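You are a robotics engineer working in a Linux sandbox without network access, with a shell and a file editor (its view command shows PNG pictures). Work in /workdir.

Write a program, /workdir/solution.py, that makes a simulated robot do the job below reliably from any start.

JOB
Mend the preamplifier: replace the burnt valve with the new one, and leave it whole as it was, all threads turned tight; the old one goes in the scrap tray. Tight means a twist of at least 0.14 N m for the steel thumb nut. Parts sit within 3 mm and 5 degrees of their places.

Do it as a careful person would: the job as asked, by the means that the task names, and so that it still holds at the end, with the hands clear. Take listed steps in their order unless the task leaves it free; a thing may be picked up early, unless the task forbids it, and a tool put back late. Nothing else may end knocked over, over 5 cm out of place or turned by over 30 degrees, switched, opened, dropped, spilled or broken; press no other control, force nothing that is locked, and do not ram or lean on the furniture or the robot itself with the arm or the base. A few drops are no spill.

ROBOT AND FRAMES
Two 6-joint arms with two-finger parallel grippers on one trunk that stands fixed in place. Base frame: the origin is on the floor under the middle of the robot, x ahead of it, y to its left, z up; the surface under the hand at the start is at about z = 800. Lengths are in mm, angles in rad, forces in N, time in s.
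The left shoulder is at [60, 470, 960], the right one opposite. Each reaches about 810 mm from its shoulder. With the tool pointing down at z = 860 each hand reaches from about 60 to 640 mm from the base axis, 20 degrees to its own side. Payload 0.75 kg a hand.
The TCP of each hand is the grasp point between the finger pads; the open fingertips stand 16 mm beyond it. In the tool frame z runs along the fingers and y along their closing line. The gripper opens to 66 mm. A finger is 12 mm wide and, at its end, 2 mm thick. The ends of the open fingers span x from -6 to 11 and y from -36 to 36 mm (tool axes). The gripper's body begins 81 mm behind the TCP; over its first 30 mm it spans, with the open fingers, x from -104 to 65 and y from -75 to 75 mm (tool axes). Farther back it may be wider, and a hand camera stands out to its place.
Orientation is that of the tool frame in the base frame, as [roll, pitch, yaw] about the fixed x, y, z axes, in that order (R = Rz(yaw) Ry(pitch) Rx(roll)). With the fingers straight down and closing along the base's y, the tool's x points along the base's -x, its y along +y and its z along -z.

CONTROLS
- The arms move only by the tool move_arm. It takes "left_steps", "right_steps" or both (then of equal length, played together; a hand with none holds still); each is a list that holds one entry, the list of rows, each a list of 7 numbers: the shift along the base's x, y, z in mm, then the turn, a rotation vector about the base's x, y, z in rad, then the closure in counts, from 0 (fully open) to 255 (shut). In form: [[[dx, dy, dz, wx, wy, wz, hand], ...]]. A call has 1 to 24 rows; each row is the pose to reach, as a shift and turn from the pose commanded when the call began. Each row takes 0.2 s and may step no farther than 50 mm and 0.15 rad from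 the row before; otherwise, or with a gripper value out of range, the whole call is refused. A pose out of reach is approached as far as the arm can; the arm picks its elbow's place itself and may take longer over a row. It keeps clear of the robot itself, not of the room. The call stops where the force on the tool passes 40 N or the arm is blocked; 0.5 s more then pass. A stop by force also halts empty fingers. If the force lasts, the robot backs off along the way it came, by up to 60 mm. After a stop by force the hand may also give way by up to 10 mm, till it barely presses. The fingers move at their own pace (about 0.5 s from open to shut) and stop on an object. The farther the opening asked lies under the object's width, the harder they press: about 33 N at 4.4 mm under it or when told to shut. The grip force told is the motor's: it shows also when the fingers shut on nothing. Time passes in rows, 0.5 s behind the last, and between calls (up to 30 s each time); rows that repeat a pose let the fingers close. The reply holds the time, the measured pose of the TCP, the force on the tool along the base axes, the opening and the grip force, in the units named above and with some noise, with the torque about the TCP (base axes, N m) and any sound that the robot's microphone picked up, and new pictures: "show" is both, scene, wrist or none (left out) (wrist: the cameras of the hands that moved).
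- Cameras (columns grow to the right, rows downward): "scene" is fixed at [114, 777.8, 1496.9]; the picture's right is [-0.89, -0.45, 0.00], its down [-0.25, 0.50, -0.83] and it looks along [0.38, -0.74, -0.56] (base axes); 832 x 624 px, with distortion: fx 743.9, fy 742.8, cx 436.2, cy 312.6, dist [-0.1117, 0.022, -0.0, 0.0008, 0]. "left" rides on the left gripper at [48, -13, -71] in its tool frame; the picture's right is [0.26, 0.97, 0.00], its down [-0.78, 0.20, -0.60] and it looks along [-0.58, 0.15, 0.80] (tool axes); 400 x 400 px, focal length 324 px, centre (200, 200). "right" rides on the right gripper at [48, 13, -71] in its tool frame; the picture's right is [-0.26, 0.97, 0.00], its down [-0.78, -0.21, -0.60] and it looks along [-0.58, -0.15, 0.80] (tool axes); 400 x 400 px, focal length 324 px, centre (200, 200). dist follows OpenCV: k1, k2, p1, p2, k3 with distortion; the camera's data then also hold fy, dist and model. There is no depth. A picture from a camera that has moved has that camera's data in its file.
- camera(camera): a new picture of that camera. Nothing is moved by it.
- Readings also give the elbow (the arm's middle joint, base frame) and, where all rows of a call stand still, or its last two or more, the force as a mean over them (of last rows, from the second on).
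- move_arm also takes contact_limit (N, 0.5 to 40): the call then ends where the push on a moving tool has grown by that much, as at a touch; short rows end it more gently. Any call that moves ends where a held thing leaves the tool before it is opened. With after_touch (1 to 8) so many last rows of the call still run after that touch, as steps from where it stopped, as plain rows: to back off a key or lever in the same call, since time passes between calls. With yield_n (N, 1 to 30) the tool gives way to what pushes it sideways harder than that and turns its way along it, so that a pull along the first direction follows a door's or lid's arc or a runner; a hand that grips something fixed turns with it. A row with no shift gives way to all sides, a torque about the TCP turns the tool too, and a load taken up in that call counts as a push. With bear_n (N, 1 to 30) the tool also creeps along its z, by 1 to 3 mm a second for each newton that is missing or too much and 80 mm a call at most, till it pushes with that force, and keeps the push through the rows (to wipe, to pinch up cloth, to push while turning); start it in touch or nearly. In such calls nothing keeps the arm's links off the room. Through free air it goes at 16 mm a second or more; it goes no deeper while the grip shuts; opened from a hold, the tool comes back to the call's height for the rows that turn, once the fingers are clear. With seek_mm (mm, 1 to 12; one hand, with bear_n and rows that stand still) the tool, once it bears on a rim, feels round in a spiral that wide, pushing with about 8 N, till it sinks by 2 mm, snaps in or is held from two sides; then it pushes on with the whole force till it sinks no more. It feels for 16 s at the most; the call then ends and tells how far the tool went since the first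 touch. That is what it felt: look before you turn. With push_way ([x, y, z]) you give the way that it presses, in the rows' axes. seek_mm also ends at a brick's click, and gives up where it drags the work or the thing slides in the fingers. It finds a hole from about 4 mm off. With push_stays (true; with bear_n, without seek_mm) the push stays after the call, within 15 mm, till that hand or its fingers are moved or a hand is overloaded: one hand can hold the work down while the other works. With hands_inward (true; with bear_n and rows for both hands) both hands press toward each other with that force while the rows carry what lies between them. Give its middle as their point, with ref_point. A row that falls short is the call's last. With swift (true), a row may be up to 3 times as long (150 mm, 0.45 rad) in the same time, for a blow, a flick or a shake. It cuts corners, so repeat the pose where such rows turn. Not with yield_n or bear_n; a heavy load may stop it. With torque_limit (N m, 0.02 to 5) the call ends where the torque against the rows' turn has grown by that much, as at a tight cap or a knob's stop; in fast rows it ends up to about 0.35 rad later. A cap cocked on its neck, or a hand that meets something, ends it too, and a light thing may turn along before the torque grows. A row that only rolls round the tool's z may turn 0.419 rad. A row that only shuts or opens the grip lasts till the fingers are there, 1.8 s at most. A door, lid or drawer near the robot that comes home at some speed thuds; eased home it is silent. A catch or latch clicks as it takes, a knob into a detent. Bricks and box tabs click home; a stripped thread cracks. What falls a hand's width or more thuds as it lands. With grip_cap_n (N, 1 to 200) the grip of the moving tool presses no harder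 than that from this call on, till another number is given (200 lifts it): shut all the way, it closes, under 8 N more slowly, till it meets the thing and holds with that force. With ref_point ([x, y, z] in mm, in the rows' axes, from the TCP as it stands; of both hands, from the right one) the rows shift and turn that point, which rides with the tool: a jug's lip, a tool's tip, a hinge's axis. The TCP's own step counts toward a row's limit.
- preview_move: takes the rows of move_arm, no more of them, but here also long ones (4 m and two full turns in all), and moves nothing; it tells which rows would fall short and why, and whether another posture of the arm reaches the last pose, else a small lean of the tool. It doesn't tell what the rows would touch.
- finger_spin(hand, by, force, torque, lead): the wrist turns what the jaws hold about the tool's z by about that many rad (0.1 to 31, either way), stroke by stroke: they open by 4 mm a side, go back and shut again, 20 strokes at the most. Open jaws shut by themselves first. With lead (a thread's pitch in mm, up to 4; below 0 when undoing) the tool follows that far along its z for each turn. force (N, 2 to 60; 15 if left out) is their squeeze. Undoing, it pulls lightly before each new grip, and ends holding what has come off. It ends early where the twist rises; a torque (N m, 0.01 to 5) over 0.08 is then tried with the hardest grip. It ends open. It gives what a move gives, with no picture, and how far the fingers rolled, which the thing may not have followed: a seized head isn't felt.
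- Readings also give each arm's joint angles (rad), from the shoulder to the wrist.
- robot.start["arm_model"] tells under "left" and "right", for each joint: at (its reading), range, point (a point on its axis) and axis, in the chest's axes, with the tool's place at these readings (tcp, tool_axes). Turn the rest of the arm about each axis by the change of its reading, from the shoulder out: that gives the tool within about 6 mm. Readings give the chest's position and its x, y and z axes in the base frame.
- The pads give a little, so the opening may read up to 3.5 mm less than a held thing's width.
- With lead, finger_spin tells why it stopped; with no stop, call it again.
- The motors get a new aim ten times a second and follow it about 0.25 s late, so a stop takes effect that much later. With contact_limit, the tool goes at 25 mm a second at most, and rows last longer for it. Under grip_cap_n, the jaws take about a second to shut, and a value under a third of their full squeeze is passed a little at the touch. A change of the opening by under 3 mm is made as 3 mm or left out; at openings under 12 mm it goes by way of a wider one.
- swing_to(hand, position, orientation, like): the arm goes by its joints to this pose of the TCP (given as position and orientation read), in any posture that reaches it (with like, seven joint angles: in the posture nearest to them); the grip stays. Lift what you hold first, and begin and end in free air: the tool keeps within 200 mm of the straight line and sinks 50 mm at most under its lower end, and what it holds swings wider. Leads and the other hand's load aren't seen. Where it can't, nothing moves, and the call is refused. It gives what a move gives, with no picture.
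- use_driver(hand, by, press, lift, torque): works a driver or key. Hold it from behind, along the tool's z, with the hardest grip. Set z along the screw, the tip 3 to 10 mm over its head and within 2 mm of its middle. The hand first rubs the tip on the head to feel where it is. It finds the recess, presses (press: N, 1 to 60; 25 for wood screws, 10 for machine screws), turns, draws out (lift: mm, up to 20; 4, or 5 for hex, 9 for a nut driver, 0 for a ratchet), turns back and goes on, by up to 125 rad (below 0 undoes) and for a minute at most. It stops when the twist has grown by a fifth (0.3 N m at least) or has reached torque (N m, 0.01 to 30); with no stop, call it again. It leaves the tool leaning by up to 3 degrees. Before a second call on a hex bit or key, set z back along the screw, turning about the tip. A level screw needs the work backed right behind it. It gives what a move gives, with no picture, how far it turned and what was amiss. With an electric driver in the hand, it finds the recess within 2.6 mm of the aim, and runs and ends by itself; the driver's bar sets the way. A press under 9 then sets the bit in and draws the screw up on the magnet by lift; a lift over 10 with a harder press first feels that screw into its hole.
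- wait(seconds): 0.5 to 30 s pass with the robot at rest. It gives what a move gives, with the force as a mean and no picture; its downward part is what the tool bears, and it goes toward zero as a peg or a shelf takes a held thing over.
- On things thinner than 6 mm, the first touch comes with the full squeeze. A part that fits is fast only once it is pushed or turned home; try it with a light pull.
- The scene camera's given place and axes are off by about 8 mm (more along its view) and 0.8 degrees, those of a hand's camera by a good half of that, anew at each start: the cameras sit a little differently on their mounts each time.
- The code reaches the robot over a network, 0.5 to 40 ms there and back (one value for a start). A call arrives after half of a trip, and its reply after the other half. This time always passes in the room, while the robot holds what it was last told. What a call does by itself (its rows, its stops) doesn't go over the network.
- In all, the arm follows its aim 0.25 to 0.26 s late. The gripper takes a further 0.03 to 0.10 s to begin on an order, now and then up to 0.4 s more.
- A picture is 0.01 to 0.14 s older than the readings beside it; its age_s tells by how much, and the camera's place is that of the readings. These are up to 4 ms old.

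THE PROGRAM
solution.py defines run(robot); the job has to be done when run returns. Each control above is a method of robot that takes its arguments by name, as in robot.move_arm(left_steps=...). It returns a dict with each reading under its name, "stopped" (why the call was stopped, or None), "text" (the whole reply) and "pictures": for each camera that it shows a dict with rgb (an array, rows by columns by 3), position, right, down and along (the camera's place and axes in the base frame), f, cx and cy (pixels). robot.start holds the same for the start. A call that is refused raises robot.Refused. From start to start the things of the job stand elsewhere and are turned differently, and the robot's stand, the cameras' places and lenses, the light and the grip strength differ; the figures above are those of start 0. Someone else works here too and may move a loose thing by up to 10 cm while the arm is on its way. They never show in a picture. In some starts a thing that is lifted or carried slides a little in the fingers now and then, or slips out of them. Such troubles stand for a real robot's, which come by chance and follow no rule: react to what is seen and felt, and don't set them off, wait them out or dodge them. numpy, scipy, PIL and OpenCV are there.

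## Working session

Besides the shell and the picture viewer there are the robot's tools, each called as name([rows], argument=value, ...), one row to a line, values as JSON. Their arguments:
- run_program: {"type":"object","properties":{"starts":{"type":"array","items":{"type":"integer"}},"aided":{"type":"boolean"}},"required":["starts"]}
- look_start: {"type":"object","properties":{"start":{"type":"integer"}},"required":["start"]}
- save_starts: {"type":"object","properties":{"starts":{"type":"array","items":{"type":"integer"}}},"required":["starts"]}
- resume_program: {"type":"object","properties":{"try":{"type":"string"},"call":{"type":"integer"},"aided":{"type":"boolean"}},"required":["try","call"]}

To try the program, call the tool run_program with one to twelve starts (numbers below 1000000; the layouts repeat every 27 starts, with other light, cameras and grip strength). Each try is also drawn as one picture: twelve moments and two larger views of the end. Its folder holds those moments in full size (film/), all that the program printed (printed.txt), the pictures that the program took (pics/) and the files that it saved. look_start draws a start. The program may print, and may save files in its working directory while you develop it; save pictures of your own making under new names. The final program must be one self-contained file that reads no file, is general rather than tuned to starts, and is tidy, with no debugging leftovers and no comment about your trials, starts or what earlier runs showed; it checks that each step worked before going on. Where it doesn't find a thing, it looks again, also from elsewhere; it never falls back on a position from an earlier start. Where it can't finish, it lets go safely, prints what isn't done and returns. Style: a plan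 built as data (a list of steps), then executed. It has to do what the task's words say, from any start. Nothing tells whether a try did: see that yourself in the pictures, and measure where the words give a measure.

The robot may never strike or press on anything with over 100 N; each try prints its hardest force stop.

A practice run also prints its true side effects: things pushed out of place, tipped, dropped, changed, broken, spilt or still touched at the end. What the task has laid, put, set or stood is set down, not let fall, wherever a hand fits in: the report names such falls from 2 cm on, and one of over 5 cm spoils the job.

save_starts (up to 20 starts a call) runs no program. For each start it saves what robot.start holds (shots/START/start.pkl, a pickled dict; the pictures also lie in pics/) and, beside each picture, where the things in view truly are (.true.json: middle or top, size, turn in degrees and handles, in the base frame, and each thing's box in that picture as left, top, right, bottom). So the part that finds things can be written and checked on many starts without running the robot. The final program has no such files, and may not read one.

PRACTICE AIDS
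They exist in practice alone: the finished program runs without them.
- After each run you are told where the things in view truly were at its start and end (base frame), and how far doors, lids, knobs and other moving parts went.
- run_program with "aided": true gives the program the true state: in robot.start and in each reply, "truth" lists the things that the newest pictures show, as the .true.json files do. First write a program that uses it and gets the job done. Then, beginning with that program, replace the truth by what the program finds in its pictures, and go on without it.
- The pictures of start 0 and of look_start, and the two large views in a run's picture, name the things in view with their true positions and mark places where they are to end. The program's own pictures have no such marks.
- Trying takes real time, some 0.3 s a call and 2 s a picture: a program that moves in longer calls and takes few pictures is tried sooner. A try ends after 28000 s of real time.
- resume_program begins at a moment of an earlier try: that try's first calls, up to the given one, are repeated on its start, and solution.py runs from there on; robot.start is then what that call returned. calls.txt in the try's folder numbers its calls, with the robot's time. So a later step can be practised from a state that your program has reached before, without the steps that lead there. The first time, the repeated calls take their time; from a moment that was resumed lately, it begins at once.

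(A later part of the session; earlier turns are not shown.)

```bash
cd /workdir; cat src/30_vision.py
```

```text
# ---------------------------------------------------------------- seeing

SURE = 0.55     # share of a shape's edges that a picture must show
RANDOM = np.random.default_rng(0)


def sample(image, pixels):
    grid = (pixels.reshape(len(pixels), -1, 2) - 0.5).astype(np.float32)
    return cv2.remap(image, grid, None, cv2.INTER_LINEAR).reshape(*pixels.shape[:-1], -1)


class View:
    """A picture, its colour gradients and a mask of what the hand hides in it."""

    def __init__(self, picture):
        rgb = np.asarray(picture["rgb"], np.float32)
        self.size = np.array(rgb.shape[1::-1])
        self.focal, self.centre = picture["f"], np.array([picture["cx"], picture["cy"]])
        u, _, vt = np.linalg.svd(np.array([picture[axis] for axis in ("right", "down", "along")]).T)
        self.told = pose(picture["position"], u @ vt)
        self.tone = np.log(cv2.GaussianBlur(rgb, (0, 0), 0.9) + 25)
        self.gradients = [cv2.Sobel(self.tone, cv2.CV_32F, *way, scale=1 / 8) for way in ((1, 0), (0, 1))]
        self.hidden = np.zeros(rgb.shape[:2], np.uint8)

    def project(self, camera, points):
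        local = moved(inv(camera), points)
        return local[..., :2] / np.maximum(local[..., 2:], 1) * self.focal + self.centre

    def on_plane(self, camera, pixels, z):
        """Where the rays through these pixels meet the level plane at height z."""
        rays = np.c_[(pixels - self.centre) / self.focal, np.ones(len(pixels))] @ camera[:3, :3].T
        return camera[:3, 3] + rays * ((z - camera[2, 3]) / np.minimum(rays[:, 2:], -0.05))

    def hide(self, camera, points, margin=5):
        outline = cv2.convexHull(np.clip(self.project(camera, points), -3000, 3000).astype(np.int32))
        cv2.fillConvexPoly(self.hidden, outline, 1)
        cv2.polylines(self.hidden, [outline], True, 1, 2 * margin)

    def shows(self, pixels, border=3):
        inside = ((pixels > border) & (pixels < self.size - border)).all(-1)
        index = np.clip(pixels, 0, self.size - 1).astype(int)
        return inside & (self.hidden[index[..., 1], index[..., 0]] == 0)

    def contrast(self, pixels, normals, changes):
        """How clearly an edge with that normal and change of colour runs through each pixel."""
        gx, gy = (sample(gradient, pixels) for gradient in self.gradients)
        nx, ny = normals[..., :1], normals[..., 1:]
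        across, along = gx * nx + gy * ny, gy * nx - gx * ny
        strength = np.where(changes.any(-1), (across * changes).sum(-1), norm(across, axis=-1))
        return np.maximum(strength - 0.7 * norm(along, axis=-1), 0)


class Outline:
    """The edges of a shape that a camera can see, as they should lie in its picture."""

    def __init__(self, view, shape, camera):
        edges = shape.edges_from(camera[:3, 3])
        depth = moved(inv(camera), edges[:, :3])[:, 2]
        pixels = view.project(camera, edges[:, :3])
        ways = view.project(camera, edges[:, :3] + edges[:, 3:6]) - pixels
        seen = (depth > 10) & view.shows(pixels) & (norm(ways, axis=1) * depth / view.focal > 0.15)
        seen[seen] = ~shape.hides(edges[seen, :3], camera[:3, 3])
        self.view, self.camera, self.count = view, camera, int(seen.sum())
        self.points, self.pixels, self.changes = edges[seen, :3], pixels[seen], edges[seen, 6:]
        self.ways = unit(ways[seen])
        self.normals = self.ways[:, ::-1] * (1, -1)

    def offsets(self, reach):
        """How far across each edge the picture has one, and how clear that one is (0 to 1)."""
        steps = np.arange(-reach - 1, reach + 1.01, 0.5)
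        normals, changes = self.normals[:, None], self.changes[:, None]
        pixels = self.pixels[:, None] + steps[:, None] * normals
        profile = np.mean([self.view.contrast(pixels + aside * self.ways[:, None], normals, changes)
                           for aside in (-1.2, 0, 1.2)], 0) * self.view.shows(pixels, 1)
        middle = profile[:, 1:-1]
        peaks = (middle >= profile[:, :-2]) & (middle > profile[:, 2:]) & (middle > 0.025)
        merit = peaks * np.sqrt(np.minimum(middle, 0.3)) * np.exp(-0.5 * (steps[1:-1] / (0.6 * reach)) ** 2)
        rows, best = np.arange(self.count), merit.argmax(1)
        before, peak, after = (profile[rows, best + k] for k in range(3))
        offsets = steps[best + 1] + 0.25 * (before - after) / np.minimum(before - 2 * peak + after, -1e-9)
        found = merit[rows, best] > 0
        return np.where(found, offsets, 0), found * np.minimum(peak / 0.08, 1)

    def sensitivity(self, frame):
        """How the edges move across themselves when a frame that carries the camera is nudged."""
        carried = inv(frame) @ self.camera
        return slopes(lambda step: (self.view.project(nudged(frame, step) @ carried, self.points)
                                    * self.normals).sum(1), 6)

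    def meets(self, pixels, some=slice(None)):
        """How well the edges meet the picture's in each of several layouts (edges, layouts, 2)."""
        met = self.view.contrast(pixels, self.normals[some, None], self.changes[some, None])
        return np.mean(np.minimum(met, 0.1) * self.view.shows(pixels, 1), 0)

    def best_shifts(self, span):
        """Shifts of the whole outline in the picture, those that meet most edges first."""
        steps = np.arange(-span, span + 1, 2.0)
        shifts = np.stack(np.meshgrid(steps, steps), -1).reshape(-1, 2)
        some = slice(None, None, max(1, self.count // 300))
        score = self.meets(self.pixels[some, None] + shifts, some).reshape(len(steps), -1).astype(np.float32)
        return shifts[summits(cv2.GaussianBlur(score, (0, 0), 0.7), 3)]

    def best_nudge(self, prior, span=40, size=3000):
        """The nudge of the camera that meets most edges, found by sampling ever more closely."""
        if self.count < 20:
            return np.zeros(6)
        some = slice(None, None, max(1, self.count // 300))
        normals, changes = self.normals[some, None], self.changes[some, None]
        slope = self.sensitivity(self.camera)[some]
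        pixels = self.pixels[some, None] + np.arange(-span, span + 1.0)[:, None] * normals
        met = np.minimum(self.view.contrast(pixels, normals, changes), 0.1) * self.view.shows(pixels, 1)
        met *= 1 + changes.any(-1)
        cloud = RANDOM.multivariate_normal(np.zeros(6), inv(prior + slope.T @ slope / len(slope) / 12 ** 2), size)
        for blur in np.geomspace(5, 1, 7):
            soft = gaussian_filter1d(maximum_filter1d(met, int(blur) | 1), 0.7 * blur)
            soft -= soft.mean(1, keepdims=True)
            soft[:, [0, -1]] = 0
            columns = np.clip(np.rint(slope @ cloud.T) + span, 0, 2 * span).astype(int)
            best = cloud[np.argsort(-np.take_along_axis(soft, columns, 1).sum(0))[:size // 15]]
            a, b, c = best[RANDOM.integers(len(best), size=(3, size))]
            cloud = np.vstack([best, a + 0.35 * (b - c)])
        return best[0]


def summits(score, size):
    """Flat indices of the local maxima of a map, the highest first."""
    index = np.flatnonzero(score == cv2.dilate(score, np.ones((size, size))))
    return index[np.argsort(-score.ravel()[index])]


@dataclass
class Fit:
    frame: np.ndarray
    information: np.ndarray = None
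    support: float = 0.0    # share of the expected edges that the picture shows
    count: int = 0
    least: float = 0.0      # the same share, among the edges of the direction that is shown worst

    def merit(self):
        return self.support * self.count ** 0.25


def align(outlines, guess, prior, reaches, start):
    """Move the camera till the outlines that it should see lie on the pictures' edges."""
    fit = Fit(start)
    for reach in reaches:
        seen = [outline for outline in outlines(fit.frame) if outline.count >= 8]
        if not seen:
            return Fit(guess)
        offsets, weights = np.hstack([outline.offsets(reach) for outline in seen])
        slope = np.vstack([outline.sensitivity(fit.frame) for outline in seen])
        step, astray = np.zeros(6), between(fit.frame, guess)
        for _ in range(5):
            trust = 0.25 * weights / (1 + ((offsets - slope @ step) / (0.25 * reach)) ** 2) ** 2
            information = slope.T @ (trust[:, None] * slope)
            step = solve(information + prior, slope.T @ (trust * offsets) - prior @ astray)
        met, normals = weights * (np.abs(offsets - slope @ step) < 1), np.vstack([outline.normals for outline in seen])
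        least = eigvalsh(normals.T * met @ normals, normals.T @ normals + np.eye(2))[0]
        fit = Fit(nudged(fit.frame, step), information, met.mean(), len(met), least)
    return fit


def fit_camera(view, shape, guess, prior, span):
    """The camera's pose in the shape's frame, sought up to `span` pixels from the guess."""
    def outlines(camera):
        return [Outline(view, shape, camera)]

    fits, outline = [Fit(guess)], Outline(view, shape, guess)
    for right, down in outline.best_shifts(span)[:1 + span // 20] if outline.count >= 20 else ():
        start = nudged(guess, np.r_[0, 0, 0, guess[:3, :3] @ (down, -right, 0) * 0.85 / view.focal])
        fits.append(align(outlines, guess, prior, (8, 6, 5, 4, 3, 2, 2) if span > 20 else (5, 4, 3, 2, 2), start))
        for _ in range(2 if span > 30 else 0):
            start = nudged(start, Outline(view, shape, start).best_nudge(prior))
            fits.append(align(outlines, guess, prior, (6, 4, 3, 2, 2), start))
            start = max(fits, key=Fit.merit).frame
    return max(fits, key=Fit.merit)


def camera_prior(eye, doubt):
    """What is known of the camera in a thing's frame, given the covariance of the thing's pose."""
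    lever = np.eye(6)
    lever[:3, 3:] = -np.cross(np.eye(3), eye[:3, 3])
    return inv(lever @ doubt @ lever.T)


def fit_part(view, part, camera, guess, span, rise=1.5, tilt=0.3 * DEG):
    """A part's pose near the guess, whose height and tilt may be off by about that much."""
    eye, rotation = inv(guess) @ camera, guess[:3, :3]
    turn = (0.1 if part.kind.round else 5) * DEG
    doubt = block_diag(rotation.T @ spread(8, 8, rise) @ rotation, spread(tilt, tilt, turn))
    fit = fit_camera(view, part.shape, eye, camera_prior(eye, doubt), span)
    return replace(fit, frame=camera @ inv(fit.frame))


def fit_jointly(shots, part, guess):
    """A part's pose near the guess that suits several views at once, and how well they show it there."""
    anchor = pose(part.middle(guess))
    prior = inv(spread([4] * 3, np.array([8, 8, 0.1 if part.kind.round else 8]) * DEG))

    def outlines(frame):
        return [Outline(view, part.shape, frame @ inv(anchor) @ camera) for view, camera in shots]

    view, camera = shots[-1]
    starts = guess, fit_part(view, part, camera, guess, 16, 3, 4 * DEG).frame
    fits = [align(outlines, inv(guess) @ anchor, prior, (10, 8, 6, 4, 3, 3), inv(start) @ anchor) for start in starts]
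    place = anchor @ inv(max(fits, key=Fit.merit).frame)
    fits = [fit_part(view, part, camera, place, 0) for view, camera in shots]
    return Fit(place, least=np.mean([fit.least for fit in fits]))


def edge_maps(view):
    """For each of twelve directions of an edge's normal, where the picture has such an edge."""
    pixels = np.stack(np.meshgrid(*map(np.arange, view.size)), -1) + 0.5
    maps = [np.minimum(view.contrast(pixels, np.array([np.cos(angle), np.sin(angle)]), ANY), 0.1)
            * view.shows(pixels) for angle in np.arange(12) * np.pi / 12]
    return np.array([cv2.dilate(layer, np.ones((3, 3))) for layer in maps])


def blurred(maps, sigma):
    return np.array([cv2.GaussianBlur(layer, (0, 0), sigma) for layer in maps])


def looked_up(maps, pixels, normals):
    columns, rows = np.moveaxis(np.clip(pixels, 0, np.array(maps.shape[:0:-1]) - 1).astype(int), -1, 0)
    return maps[np.rint(np.arctan2(normals[..., 1], normals[..., 0]) * 12 / np.pi).astype(int) % 12, rows, columns]


def tumbled_places(shots, part, around):
    """The places, tilted any way, where the guard's top face would explain most edges in all the views."""
    top = part.shape.edges[part.shape.edges[:, 2] > part.kind.height - 1][::4] - np.eye(9)[2] * part.kind.height
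    extent = np.array([100, 130, 75, 0.6, 0.9, 0.9])    # of x, y, z, yaw, pitch and roll
    middle = np.array([*around, 890, heading(part.seat[:, 0]), 0, 0])
    broods = middle + extent * RANDOM.triangular(-1, (0, 0, 0.7, 0, 0, 0), 1, (40000, 1, 6))
    broods[::4, 0, [2, 4, 5]] = BOARD + part.kind.height, 0, 0
    maps = [edge_maps(view) for view, _ in shots]
    for keep, blur in zip(np.geomspace(600, 10, 14).astype(int), np.geomspace(4, 0.7, 14)):
        cloud, score = np.vstack(broods), 0
        rotations = Rotation.from_euler("ZYX", cloud[:, 3:]).as_matrix()
        points, ways = (top[:, k:k + 3] @ rotations.transpose(0, 2, 1) for k in (0, 3))
        for (view, camera), layers in zip(shots, maps):
            pixels, ahead = (view.project(camera, cloud[:, None, :3] + at) for at in (points, points + ways))
            facing = np.clip((unit(camera[:3, 3] - cloud[:, :3]) * rotations[..., 2]).sum(1), 0, 0.6)
            layers = blurred(layers - layers.mean(0), blur)
            score += facing * looked_up(layers, pixels, (ahead - pixels)[..., ::-1] * (1, -1)).mean(1)
        score = score.reshape(len(broods), -1)
        parents = broods[np.arange(len(broods)), score.argmax(1)][np.argsort(-score.max(1))[:keep]]
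        steps = RANDOM.normal(size=(keep, 8000 // keep, 6)) * RANDOM.random((keep, 8000 // keep, 1))
        steps[:, 0] = 0
        broods = parents[:, None] + steps * (2.5 * blur, 8 + 4 * blur, 2.5 * blur, *np.array([0.02, 0.04, 0.06]) * blur)
    return [pose(at[:3], Rotation.from_euler("ZYX", at[3:]).as_matrix()) @ upright(z=-part.kind.height) for at in parents]


def likely_places(view, part, camera, attitudes, ground):
    """The places where a part, in one of the attitudes on a point of the ground, would explain most edges."""
    maps = edge_maps(view)
    maps = blurred(maps, 0.6) - 0.7 * blurred(maps, 7)     # edges in clutter count for less
    tiles, found = np.unique(ground // 50, axis=0, return_inverse=True)[1].ravel(), []
    for points in (ground[tiles == tile] for tile in range(tiles.max(initial=-1) + 1)):
        middle = points.mean(0)
        for attitude in attitudes:
            outline = Outline(view, part.shape, inv(pose(middle) @ attitude) @ camera)
            if outline.count >= 25:
                some = slice(None, None, 1 + outline.count // 70)
                edges = view.project(camera, moved(attitude, outline.points[some])[:, None] + points)
                met = looked_up(maps, edges, outline.normals[some, None]).mean(1) * outline.count ** 0.1
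                found.append((met.max(), pose(points[met.argmax()]) @ attitude))
    places = []
    for _, place in sorted(found, key=lambda scored: -scored[0])[:300]:
        if sum(norm(part.middle(place) - part.middle(other)) < 15 for other in places) < 4:
            places.append(place)
    return places[:24]


def fit_slide(view, shape, camera, guess):
    """A gripped thing's pose, which may have slid and swung between the pads since the guess."""
    eye = inv(guess) @ camera
    outline = Outline(view, shape, eye)
    if outline.count < 15:
        return Fit(guess)
    grid = np.array(list(product(np.arange(-4, 4.1, 0.4), np.arange(-9, 7.1, 0.5), np.arange(-10, 10.1, 1.25) * DEG)))
    shifts, swings = np.insert(grid[:, :2], 1, 0, axis=1), turned(grid[:, 2:] * (0, 1, 0))
    some = slice(None, None, max(1, outline.count // 100))
    met = outline.meets(view.project(eye, np.einsum("kij,nj->nki", swings, outline.points[some]) + shifts), some)
    oddness = norm(grid / (3, 4, 4 * DEG), axis=1)
    prior = camera_prior(eye, spread(2, 0.25, 3, 0.4 * DEG, 3 * DEG, 0.3 * DEG))
    fits = []
    for index in [oddness.argmin(), *np.argsort(0.06 * met.max() * oddness - met)[:6]]:
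        start = inv(pose(shifts[index], swings[index])) @ eye
        fit = align(lambda at: [Outline(view, shape, at)], eye, prior, (3, 2, 2, 1.5), start)
        fits.append((fit.support - 0.05 * oddness[index], fit))
    fit = max(fits, key=lambda scored: scored[0])[1]
    return replace(fit, frame=camera @ inv(fit.frame))


def blue_patches(view, camera):
    """Places that would put the amplifier's blue top plate where the picture is blue."""
    xs, ys = np.arange(100, 800, 10.0), np.arange(-500, 600, 10.0)
    plane = np.stack(np.broadcast_arrays(xs[:, None], ys, 859.0), -1)
    pixels = view.project(camera, plane)
    tone = sample(view.tone, pixels)
    blueness = tone[..., 2] - tone[..., 0]
    seen = view.shows(pixels)
    blue = seen * np.clip((blueness - np.median(blueness[seen]) - 0.22) / 0.15, 0, 1)
    footprint, front_strip = np.full((25, 29), -0.7), np.zeros((25, 29))
    footprint[8:, 3:-3], front_strip[8:12, 3:-3] = 0.2, 1
    score = sum(cv2.filter2D(layer, -1, pattern, borderType=cv2.BORDER_CONSTANT)
                for layer, pattern in ((blue, footprint), (1.5 * blue - 0.5 * seen, front_strip)))
    return [upright(*plane.reshape(-1, 3)[index, :2]) for index in summits(score, 7)[:3]]


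def is_red(tone):
    return tone[..., 0] - tone[..., 1:].max(-1) > 0.42


def share_covered(view, camera, tray):
    """How much of the tray's red floor is covered by something."""
    floor = np.array(list(product(range(-44, 45, 2), range(-32, 33, 2), [10])))
    pixels = view.project(camera, moved(tray.place, floor))
    return np.mean(~is_red(sample(view.tone, pixels[view.shows(pixels)])))


def red_tray(view, camera):
    """The place of the largest red patch, and whether it has the tray's outline; or None."""
    red = is_red(view.tone) & (view.hidden == 0)
    red = cv2.morphologyEx(red.astype(np.uint8), cv2.MORPH_OPEN, np.ones((3, 3)))
    patches = []
    for contour in cv2.findContours(red, cv2.RETR_EXTERNAL, cv2.CHAIN_APPROX_NONE)[0]:
        rim = view.on_plane(camera, contour[:, 0] + 0.5, BOARD + 22)[:, :2].astype(np.float32)
        (x, y), sides, angle = cv2.minAreaRect(rim)
        if 1500 < cv2.contourArea(rim) < 16000 and np.hypot(x, y) < 550:
            whole = np.abs(np.sort(sides) - (89, 114)).max() < 13
            yaw = (angle + 90 * (sides[0] < sides[1])) * DEG
            patches.append((whole, cv2.contourArea(rim), upright(x, y, BOARD, yaw)))
    if not patches:
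        return None, False
    whole, _, place = max(patches, key=lambda patch: patch[:2])
    return place, whole
```

```bash
cd /workdir; cat src/40_arm.py
```

```text
# ---------------------------------------------------------------- the hand and the arm

UPPER_ARM, FOREARM, WRIST = np.array([59.55, 0, 300]), 300.0, 199.7
REACH = 594.0   # shoulder to wrist; farther out the force readings are useless
JOINT_RANGE = np.array([[-165, -98, 5, -100, 8, -168], [165, 68, 170, 100, 120, 168]]) * DEG
COMPLIANCE = np.array([5, 5.3, 5.3, 20, 12, 100]) / 1000    # rad per N m
DOWNWARD = pose(rotation=np.diag([-1.0, 1, -1]))
# The middle of the pads, with its z on the line from the wrist through it.
PINCH = pose((2.8, 0, 9), turned((0, 2.8 / (WRIST + 9), 0)))


def finger(opening, side, lengths):
    """Corners of a finger, in the tool frame, at these lengths from its tip."""
    return np.array([(x, side * (opening / 2 + y), 16 - length) for length in lengths
                     for x in (8.2 + 0.2 * length, -1.4 - 0.36 * length)
                     for y in (0.05 + 0.1 * length, 2.05 + 0.45 * length)])


def hand_points(opening):
    """Points on the fingers, the gripper's body, the camera and the wrist, in the tool frame."""
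    fingers = np.vstack([finger(opening, side, range(0, 61, 5)) for side in (-1, 1)])
    body = [(x, y, -81) for x in np.linspace(-104, 65, 8) for y in np.linspace(-75, 75, 7)]
    camera = [(x, y, -58) for x in (35, 50, 65) for y in np.linspace(-36, 36, 7)]
    wrist = [(55 * np.cos(angle), 55 * np.sin(angle), z) for z in (-150, -240) for angle in YAWS[::3]]
    return np.vstack([fingers, (fingers[2::4] + fingers[1::4]) / 2, body, camera, wrist])


def finger_outline(view, mount, opening):
    shape = Shape()
    for side in (-1, 1):
        corners = finger(opening, side, (0, 42))
        hull = cv2.convexHull(view.project(mount, corners).astype(np.float32), returnPoints=False).ravel()
        for a, b in zip(hull, np.roll(hull, -1)):
            if min(a, b) < 4:
                shape.line(corners[a], corners[b], int(norm(corners[a] - corners[b])) + 4, LIGHTER)
    return Outline(view, shape, mount)


class Arm:
    """One arm: where its hand truly is, and how to get it somewhere despite its soft joints."""

    def __init__(self, robot, side):
        self.robot, self.side, self.sign = robot, side, 1 if side == "left" else -1
        self.shoulder = np.array(robot.start["chest position"]) + (60, 470 * self.sign, 0)
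        self.base = np.eye(4)           # the robot's frame in the amplifier's
        self.offsets = np.zeros(6)      # true joint angles less their readings
        self.read(robot.start)
        self.mount = self.told_mount = inv(self.told) @ View(robot.start["pictures"][side]).told
        # Covariance of the joint offsets, the camera's mount and the base.
        self.doubt = spread(np.array([1.5, 1.2, 1.5, 3, 3, 2.5]) * DEG, [0.12] * 3, [0.35 * DEG] * 3,
                            15, 15, 4, np.array([0.4, 0.4, 2]) * DEG)
        self.last_look = self.joints
        self.friction = np.full((2, 6), 0.85)   # of each joint, forwards and backwards
        self.extra_sag, self.aim_doubt = np.zeros(6), spread([0] * 6, [0.003] * 6)
        self.forget_aim()
        self.opening = 66.0
        self.held, self.hold = None, None

    # Kinematics, in the robot's frame.

    def forward(self, joints):
        """The tool's pose and its Jacobian."""
        axes = np.array([(0, 0, -self.sign), (0, 1, 0), (0, 1, 0)] * 2, float)
        axes[5] = axes[0]
        links = {2: UPPER_ARM, 3: (0, 0, FOREARM)}
        point, rotation, points, ways = self.shoulder, np.eye(3), [], []
        for index, (axis, angle) in enumerate(zip(axes, joints)):
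            point = point + rotation @ links.get(index, (0, 0, 0))
            points.append(point)
            ways.append(rotation @ axis)
            rotation = rotation @ turned(axis * angle)
        point = point + rotation[:, 2] * WRIST
        return pose(point, rotation), np.hstack([np.cross(ways, point - np.array(points)), ways]).T

    def inverse(self, tool):
        wrist = moved(tool, (0, 0, -WRIST)) - self.shoulder
        upper, span = norm(UPPER_ARM), norm(wrist)
        slant = np.arctan2(norm(wrist[:2]), wrist[2])
        lift = slant - np.arccos(min(1, (upper ** 2 + span ** 2 - FOREARM ** 2) / (2 * upper * span)))
        lift -= np.arctan2(UPPER_ARM[0], UPPER_ARM[2])
        fore = slant + np.arccos(min(1, (FOREARM ** 2 + span ** 2 - upper ** 2) / (2 * FOREARM * span)))
        rest = (turned((0, 0, heading(wrist))) @ turned((0, fore, 0))).T @ tool[:3, :3]
        return np.array([-self.sign * heading(wrist), lift, fore - lift, -self.sign * heading(rest[:, 2]),
                         np.arccos(np.clip(rest[2, 2], -1, 1)), -self.sign * np.arctan2(rest[2, 1], -rest[2, 0])])

    # The same in the amplifier's frame, with the errors that the camera has shown.

    def tool(self, joints=None):
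        return self.base @ self.forward((self.joints if joints is None else joints) + self.offsets)[0]

    def camera(self):
        return self.tool() @ self.mount

    def joints_for(self, tool):
        return self.inverse(inv(self.base) @ tool) - self.offsets

    def bearing(self, point):
        return heading(point - moved(self.base, self.shoulder))

    def reaches(self, tool):
        wrist = moved(inv(self.base) @ tool, (0, 0, -WRIST))
        joints = self.joints_for(tool)
        return (norm(wrist - self.shoulder) < self.span() - 3
                and (JOINT_RANGE[0] < joints).all() and (joints < JOINT_RANGE[1]).all())

    def span(self):
        """The true distance from shoulder to wrist at which the readings tell REACH."""
        return REACH - 60 * self.offsets[2]

    def within_reach(self, tool, pivot=None):
        """The pose, leant about the pivot towards the shoulder as far as the arm needs."""
        pivot = (tool @ PINCH)[:3, 3] if pivot is None else pivot
        wrist, shoulder = moved(tool, (0, 0, -WRIST)) - pivot, moved(self.base, self.shoulder) - pivot
        a, b = norm(wrist), norm(shoulder)
        allowed = np.arccos(np.clip((a * a + b * b - self.span() ** 2) / (2 * a * b), -1, 1))
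        lean = max(0, np.arccos(wrist @ shoulder / (a * b)) - allowed)
        return about(pivot, unit(np.cross(wrist, shoulder)) * lean) @ tool

    # Readings.

    def read(self, reply):
        self.reply = reply
        self.width, self.force, self.torque, position, angles, joints = (
            np.array(reply[f"{self.side}_{name}"]) for name in
            ("grip_width", "contact_force", "ft_torque", "position", "orientation", "joint angles"))
        self.told = pose(position, Rotation.from_euler("xyz", angles).as_matrix())
        joints = np.delete(joints, 2)
        tool, slope = self.forward(joints)
        weighted = slope.T * np.repeat([1 / 0.08 ** 2, 1 / 5e-4 ** 2], 3)
        self.joints = joints + solve(weighted @ slope + np.eye(6) / 5e-4 ** 2, weighted @ between(self.told, tool))

    def heard(self, *sounds):
        lines = [line for line in self.reply["text"].splitlines() if line.startswith("heard")]
        return any(sound in line for line in lines for sound in sounds)

    @staticmethod
    def sag_and_play(joints):
        """How far the joints hang beyond their aim, and by how much friction can hold them off that."""
        radius = (UPPER_ARM[0] * np.cos(joints[1]) + UPPER_ARM[2] * np.sin(joints[1])
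                  + FOREARM * np.sin(joints[1] + joints[2]))
        lean = np.sin(joints[[1, 2, 4]].sum())
        return np.array([(0, 0.038 * radius, 8 + 4 * lean, 0, 9 * lean, 0),
                         (2, 0.026 * radius, 7, 2.5, 3.5, 2)]) / 1000

    def load(self):
        """The joint torques that the force and torque readings stand for."""
        tool, slope = self.forward(self.joints)
        at_wrist = slope[:3, :3] - np.cross(slope[3:, :3].T, tool[:3, 2] * WRIST).T
        return np.r_[self.force @ at_wrist / 1000, self.torque @ slope[3:, 3:]]

    def felt_aim(self):
        return self.joints - self.sag_and_play(self.joints)[0] - COMPLIANCE * self.load()

    def forget_aim(self):
        """Start anew from what is felt, as a stop changes the commanded pose."""
        self.aim = self.felt_aim()
        self.aim_doubt = spread([3] * 3, [0.01] * 3, np.sqrt(np.diag(self.aim_doubt))[6:])

    def learn_aim(self, travelled):
        """Correct the commanded pose and the joints' sag by the motors' torque (a Kalman update)."""
        tool, slope = self.forward(self.aim - self.extra_sag)
        by_pose = solve(slope, block_diag(np.eye(3), tool[:3, :3]))
        effect = np.hstack([by_pose, np.eye(6)])
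        doubt = self.aim_doubt + spread([0.02] * 3, [5e-5] * 3, [0.0015 * np.sqrt(travelled + 0.005)] * 6)
        noise = (by_pose @ spread([0.4] * 3, [0.002] * 3) @ by_pose.T
                 + spread(0.002 + 0.25 * np.abs(COMPLIANCE * self.load())))
        gain = doubt @ effect.T @ inv(effect @ doubt @ effect.T + noise)
        change = gain @ (self.felt_aim() - self.aim)
        self.aim, self.extra_sag = self.aim + effect @ change, self.extra_sag + change[6:]
        self.aim_doubt = doubt - gain @ effect @ doubt

    def twist(self):
        """The torque with which the held thing resists a clockwise turn."""
        return float(-self.torque @ self.told[:3, 2])

    # Moving.

    def send(self, aims, opening=None, **options):
        """Give the motors these aims in turn; returns why the move was stopped, if it was."""
        self.opening = self.opening if opening is None else opening
        closure = float(np.clip(255 * (1 - self.opening / 66), 0, 255))
        path, last, origin = [], self.aim, self.aim
        for aim in aims:
            step = between(self.forward(aim)[0], self.forward(last)[0])
            count = int(max(norm(step[:3]) / 45, norm(step[3:]) / (0.4 if options.get("swift") else 0.14))) + 1
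            path += list(np.linspace(last, aim, count + 1)[1:])
            last = aim
        for first in range(0, len(path), 24):
            start, *poses = (self.forward(aim - self.extra_sag)[0] for aim in [self.aim, *path[first:first + 24]])
            rows = [[*map(float, between(tool, start)), closure] for tool in poses]
            try:
                self.read(self.robot.move_arm(**{f"{self.side}_steps": [rows]}, **options))
            except self.robot.Refused as refusal:
                raise Mishap(str(refusal)) from refusal
            self.aim = path[first + len(rows) - 1]
            stopped = self.reply["stopped"] or "out of reach" in self.reply["text"] and "out of reach"
            if stopped:
                self.forget_aim()
                return stopped
        self.learn_aim(np.abs(self.aim - origin)[:5].sum())
        return None

    def move(self, aims, opening=None):
        stopped = self.send(aims, opening)
        if stopped:
            raise Mishap(stopped)

    def edge(self, joints, ways):
        """The aim at which joints that stand there are about to turn these ways."""
        sag, play = self.sag_and_play(joints)
        return joints - sag + ways * play * np.where(ways > 0, *self.friction)

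    def follow(self, path, opening=None):
        """Go through these joint angles, aiming ahead by what sag and friction take away."""
        ways = np.clip((self.aim - self.slack_aim()) / self.sag_and_play(self.joints)[1], -1, 1)
        at, aims = self.joints, []
        for joints in path:
            going = np.abs(joints - at) > 4e-4
            ways, at = np.where(going, np.sign(joints - at), ways), np.where(going, joints, at)
            aims.append(self.edge(at, ways))
        self.move(aims + aims[-1:], opening)
        if np.abs(self.joints - path[-1]).max() > 0.1:
            raise Mishap(f"the {self.side} arm is held up on its way")

    def line(self, start, end):
        """Joint angles along a straight line between two poses, with a soft start and stop."""
        first, last = (self.joints_for(self.within_reach(tool)) for tool in (start, end))
        points = [(tool @ PINCH)[:3, 3] for tool in (start, end)]
        turn = max(np.abs(last - first)[[0, 5]].max(), norm(between(self.tool(last), self.tool(first))[3:]))
        count = int(1.5 * max(norm(points[1] - points[0]) / 30, turn / 0.13)) + 2
        level = norm(between(end, start)[3:]) < 0.3
        path = []
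        for part in np.arange(1, count + 1) / count:
            part = part * part * (3 - 2 * part)
            tool = nudged(start, between(end, start) * part) if level else self.tool(first + (last - first) * part)
            shift = points[0] + (points[1] - points[0]) * part - (tool @ PINCH)[:3, 3]
            path.append(np.clip(self.joints_for(self.within_reach(pose(shift) @ tool)), *JOINT_RANGE))
        return path

    def go(self, tool, opening=None):
        self.follow(self.line(self.tool(), tool), opening)

    def trim(self, tool, point=PINCH, tolerance=0.7, above=0, yaw_tolerance=2 * DEG, tries=8):
        """Bring a point on the hand to its goal, or to that far above it on the shoulder's arc.

        Every move scatters a little, so only the joints that have to move are asked to,
        the others are left slack, and the first result that is good enough is kept.
        """
        limits = np.array([tolerance, tolerance, max(1.3, 1.6 * tolerance), 0.8 * DEG, 0.8 * DEG, yaw_tolerance])
        for attempt in range(tries + 1):
            slope = self.slope(point)
            shear = np.eye(6)
            shear[:2, 2] = -slope[:2, 1] / slope[2, 1]
            error = shear @ between(tool @ point, self.tool() @ point) + (0, 0, above, 0, 0, 0)
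            error, slope = error / limits, shear @ slope / limits[:, None]
            good = max(norm(error[:2]), np.abs(error).max()) < 1
            if good or attempt == tries:
                return good
            chosen = np.array(list(product((0.0, 1.0), repeat=6)))
            slopes_of = slope * chosen[:, None]
            steps = solve(slopes_of.transpose(0, 2, 1) @ slopes_of + np.eye(6) * 2000, (error @ slopes_of)[..., None])[..., 0]
            self.creep(steps[np.argmin(norm(error - steps @ slope.T, axis=1) ** 2 + 0.3 * chosen.sum(1))])

    def slope(self, point):
        return slopes(lambda step: between(self.tool(self.joints + step) @ point, self.tool() @ point), 6)

    def creep(self, step):
        """Turn some joints a little, and learn their friction from how far they get."""
        before, ways = self.joints, np.sign(step)
        self.move([self.edge(before, ways) + step * part for part in (0, 0.6, 1)])
        gone, asked = ways * (self.joints - before), np.abs(step)
        excess = np.where(gone < 0.25 * asked, -0.6, np.clip((gone - asked) / self.sag_and_play(before)[1], -0.6, 0.6))
        self.friction = np.clip(self.friction * (1 - 0.3 * excess * [ways > 0, ways < 0]), 0.4, 2)

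    def land(self, depth):
        """Sink by the shoulder joint alone, which leaves the hand on its line."""
        shoulder = np.eye(6)[1]
        edge, drop = self.edge(self.joints, shoulder), shoulder * depth / -self.slope(PINCH)[2, 1]
        self.move([edge + drop * part for part in (0, 0.4, 0.7, 1, 1)])

    def slack_aim(self):
        """The aim with which the arm stays where it is and presses on nothing."""
        return self.joints - self.sag_and_play(self.joints)[0]

    def relax(self):
        self.move([self.slack_aim()] * 2)

    def pulling(self, force):
        """The change of aim that pulls straight up with that force; below 0 it pushes down."""
        return COMPLIANCE * self.forward(self.joints + self.offsets)[1][2] * force / 1000

    def pull(self, slack, force):
        goal = slack + self.pulling(force)
        self.move([(self.aim + goal) / 2, goal])

    def grips(self, thing):
        return abs(self.width - thing.kind.width) < 2.5

    def lifting(self):
        """The upward force that the shoulder joint's torque stands for, its friction included."""
        return -1000 * self.load()[1] / self.forward(self.joints)[1][2, 1]

    def grip(self, opening):
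        self.move([self.aim], opening)

    def roll(self, angle, opening, aim=None, pace=0.36, **options):
        """Turn about the pinch with the wrist alone, anticlockwise from above; may be stopped."""
        start, aim = self.forward(self.joints)[0] @ PINCH, self.aim if aim is None else aim
        aims = [aim] if opening != self.opening else []
        for part in np.linspace(0, 1, int(abs(angle) / pace) + 2)[1:]:
            change = self.inverse(start @ upright(yaw=-angle * part) @ inv(PINCH)) - self.joints
            change[5] = (change[5] - self.sign * angle * part + np.pi) % (2 * np.pi) - np.pi + self.sign * angle * part
            aims.append(aim + change * (0, 0, 0, 1.3, 1.3, 1))
        return self.send(aims, opening, swift=True, **options)

    # Looking.

    def picture(self, fingers_hidden=True):
        view = View(self.robot.camera(camera=self.side)["pictures"][self.side])
        self.joints = self.inverse(view.told @ inv(self.told_mount))
        for side in (-1, 1) if fingers_hidden else ():
            links = [(x, side * (self.width / 2 + y), z) for x, z in ((34, -34), (-24, -50)) for y in (5, 32)]
            view.hide(self.mount, np.vstack([finger(self.width, side, (0, 52)), links]))
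        return view

    def fit_mount(self):
        """Find how the camera sits on the hand from the fingers' outlines."""
        shots, fits = [], []
        for opening in (24, 44, 66):
            self.grip(opening)
            shots.append((self.picture(fingers_hidden=False), float(self.width)))

        def outlines(mount):
            return [finger_outline(view, mount, width) for view, width in shots]

        for depth in (-9, -4.5, 0, 4.5, 9):
            start = self.told_mount @ pose((0, 0, depth))
            outline = outlines(start)[0]
            start = start @ pose((*outline.best_shifts(44)[0] * -85 / outline.view.focal, 0))
            fits.append(align(outlines, self.told_mount, inv(spread([4] * 3, [0.006] * 3)), (12, 8, 5, 3, 2, 2), start))
        fit = max(fits, key=Fit.merit)
        if fit.support < 0.5:
            raise Mishap(f"the {self.side} camera does not show the fingers clearly")
        self.mount = fit.frame

    def corrected(self, change):
        centre = np.array([0, 0, 900.0])
        return (self.offsets + change[:6], pose(change[6:9]) @ about(PINCH[:3, 3], change[9:12]) @ self.mount,
                pose(change[12:15]) @ about(centre, change[15:]) @ self.base)

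    def loosen(self, shift, turn):
        """Allow for the amplifier having slid or turned by about that much."""
        self.doubt = self.doubt + spread([0] * 12, shift, shift, 0, 0, 0, turn)

    def sight(self, view, shape, needed, wide=False):
        """Correct the arm's errors by a view of the amplifier (a Kalman update), if enough of it fits."""
        camera = self.camera()

        def camera_error(change):
            offsets, mount, base = self.corrected(change)
            return between(base @ self.forward(self.joints + offsets)[0] @ mount, camera)

        slope = slopes(camera_error, 18)
        travelled = min(np.abs(self.joints - self.last_look).sum(), 2) + 0.03
        doubt = self.doubt + travelled * spread([0.02 * DEG] * 6, [0] * 6, 0.4, 0.4, 0.1, np.array([0.01, 0.01, 0.05]) * DEG)
        expected = slope @ doubt @ slope.T + spread([0.15] * 3, [0.05 * DEG] * 3)
        prior = inv(4 * expected)
        fit = fit_camera(view, shape, camera, prior, 50 if wide else 10)
        fits = fit.support > (needed if wide else needed - 0.1)
        if fits:
            gain = doubt @ slope.T @ inv(np.eye(6) + fit.information @ expected)
            change = gain @ (fit.information + prior) @ between(fit.frame, camera)
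            self.offsets, self.mount, self.base = self.corrected(change)
            self.doubt, self.last_look = doubt - gain @ fit.information @ slope @ doubt, self.joints
        return fits
```

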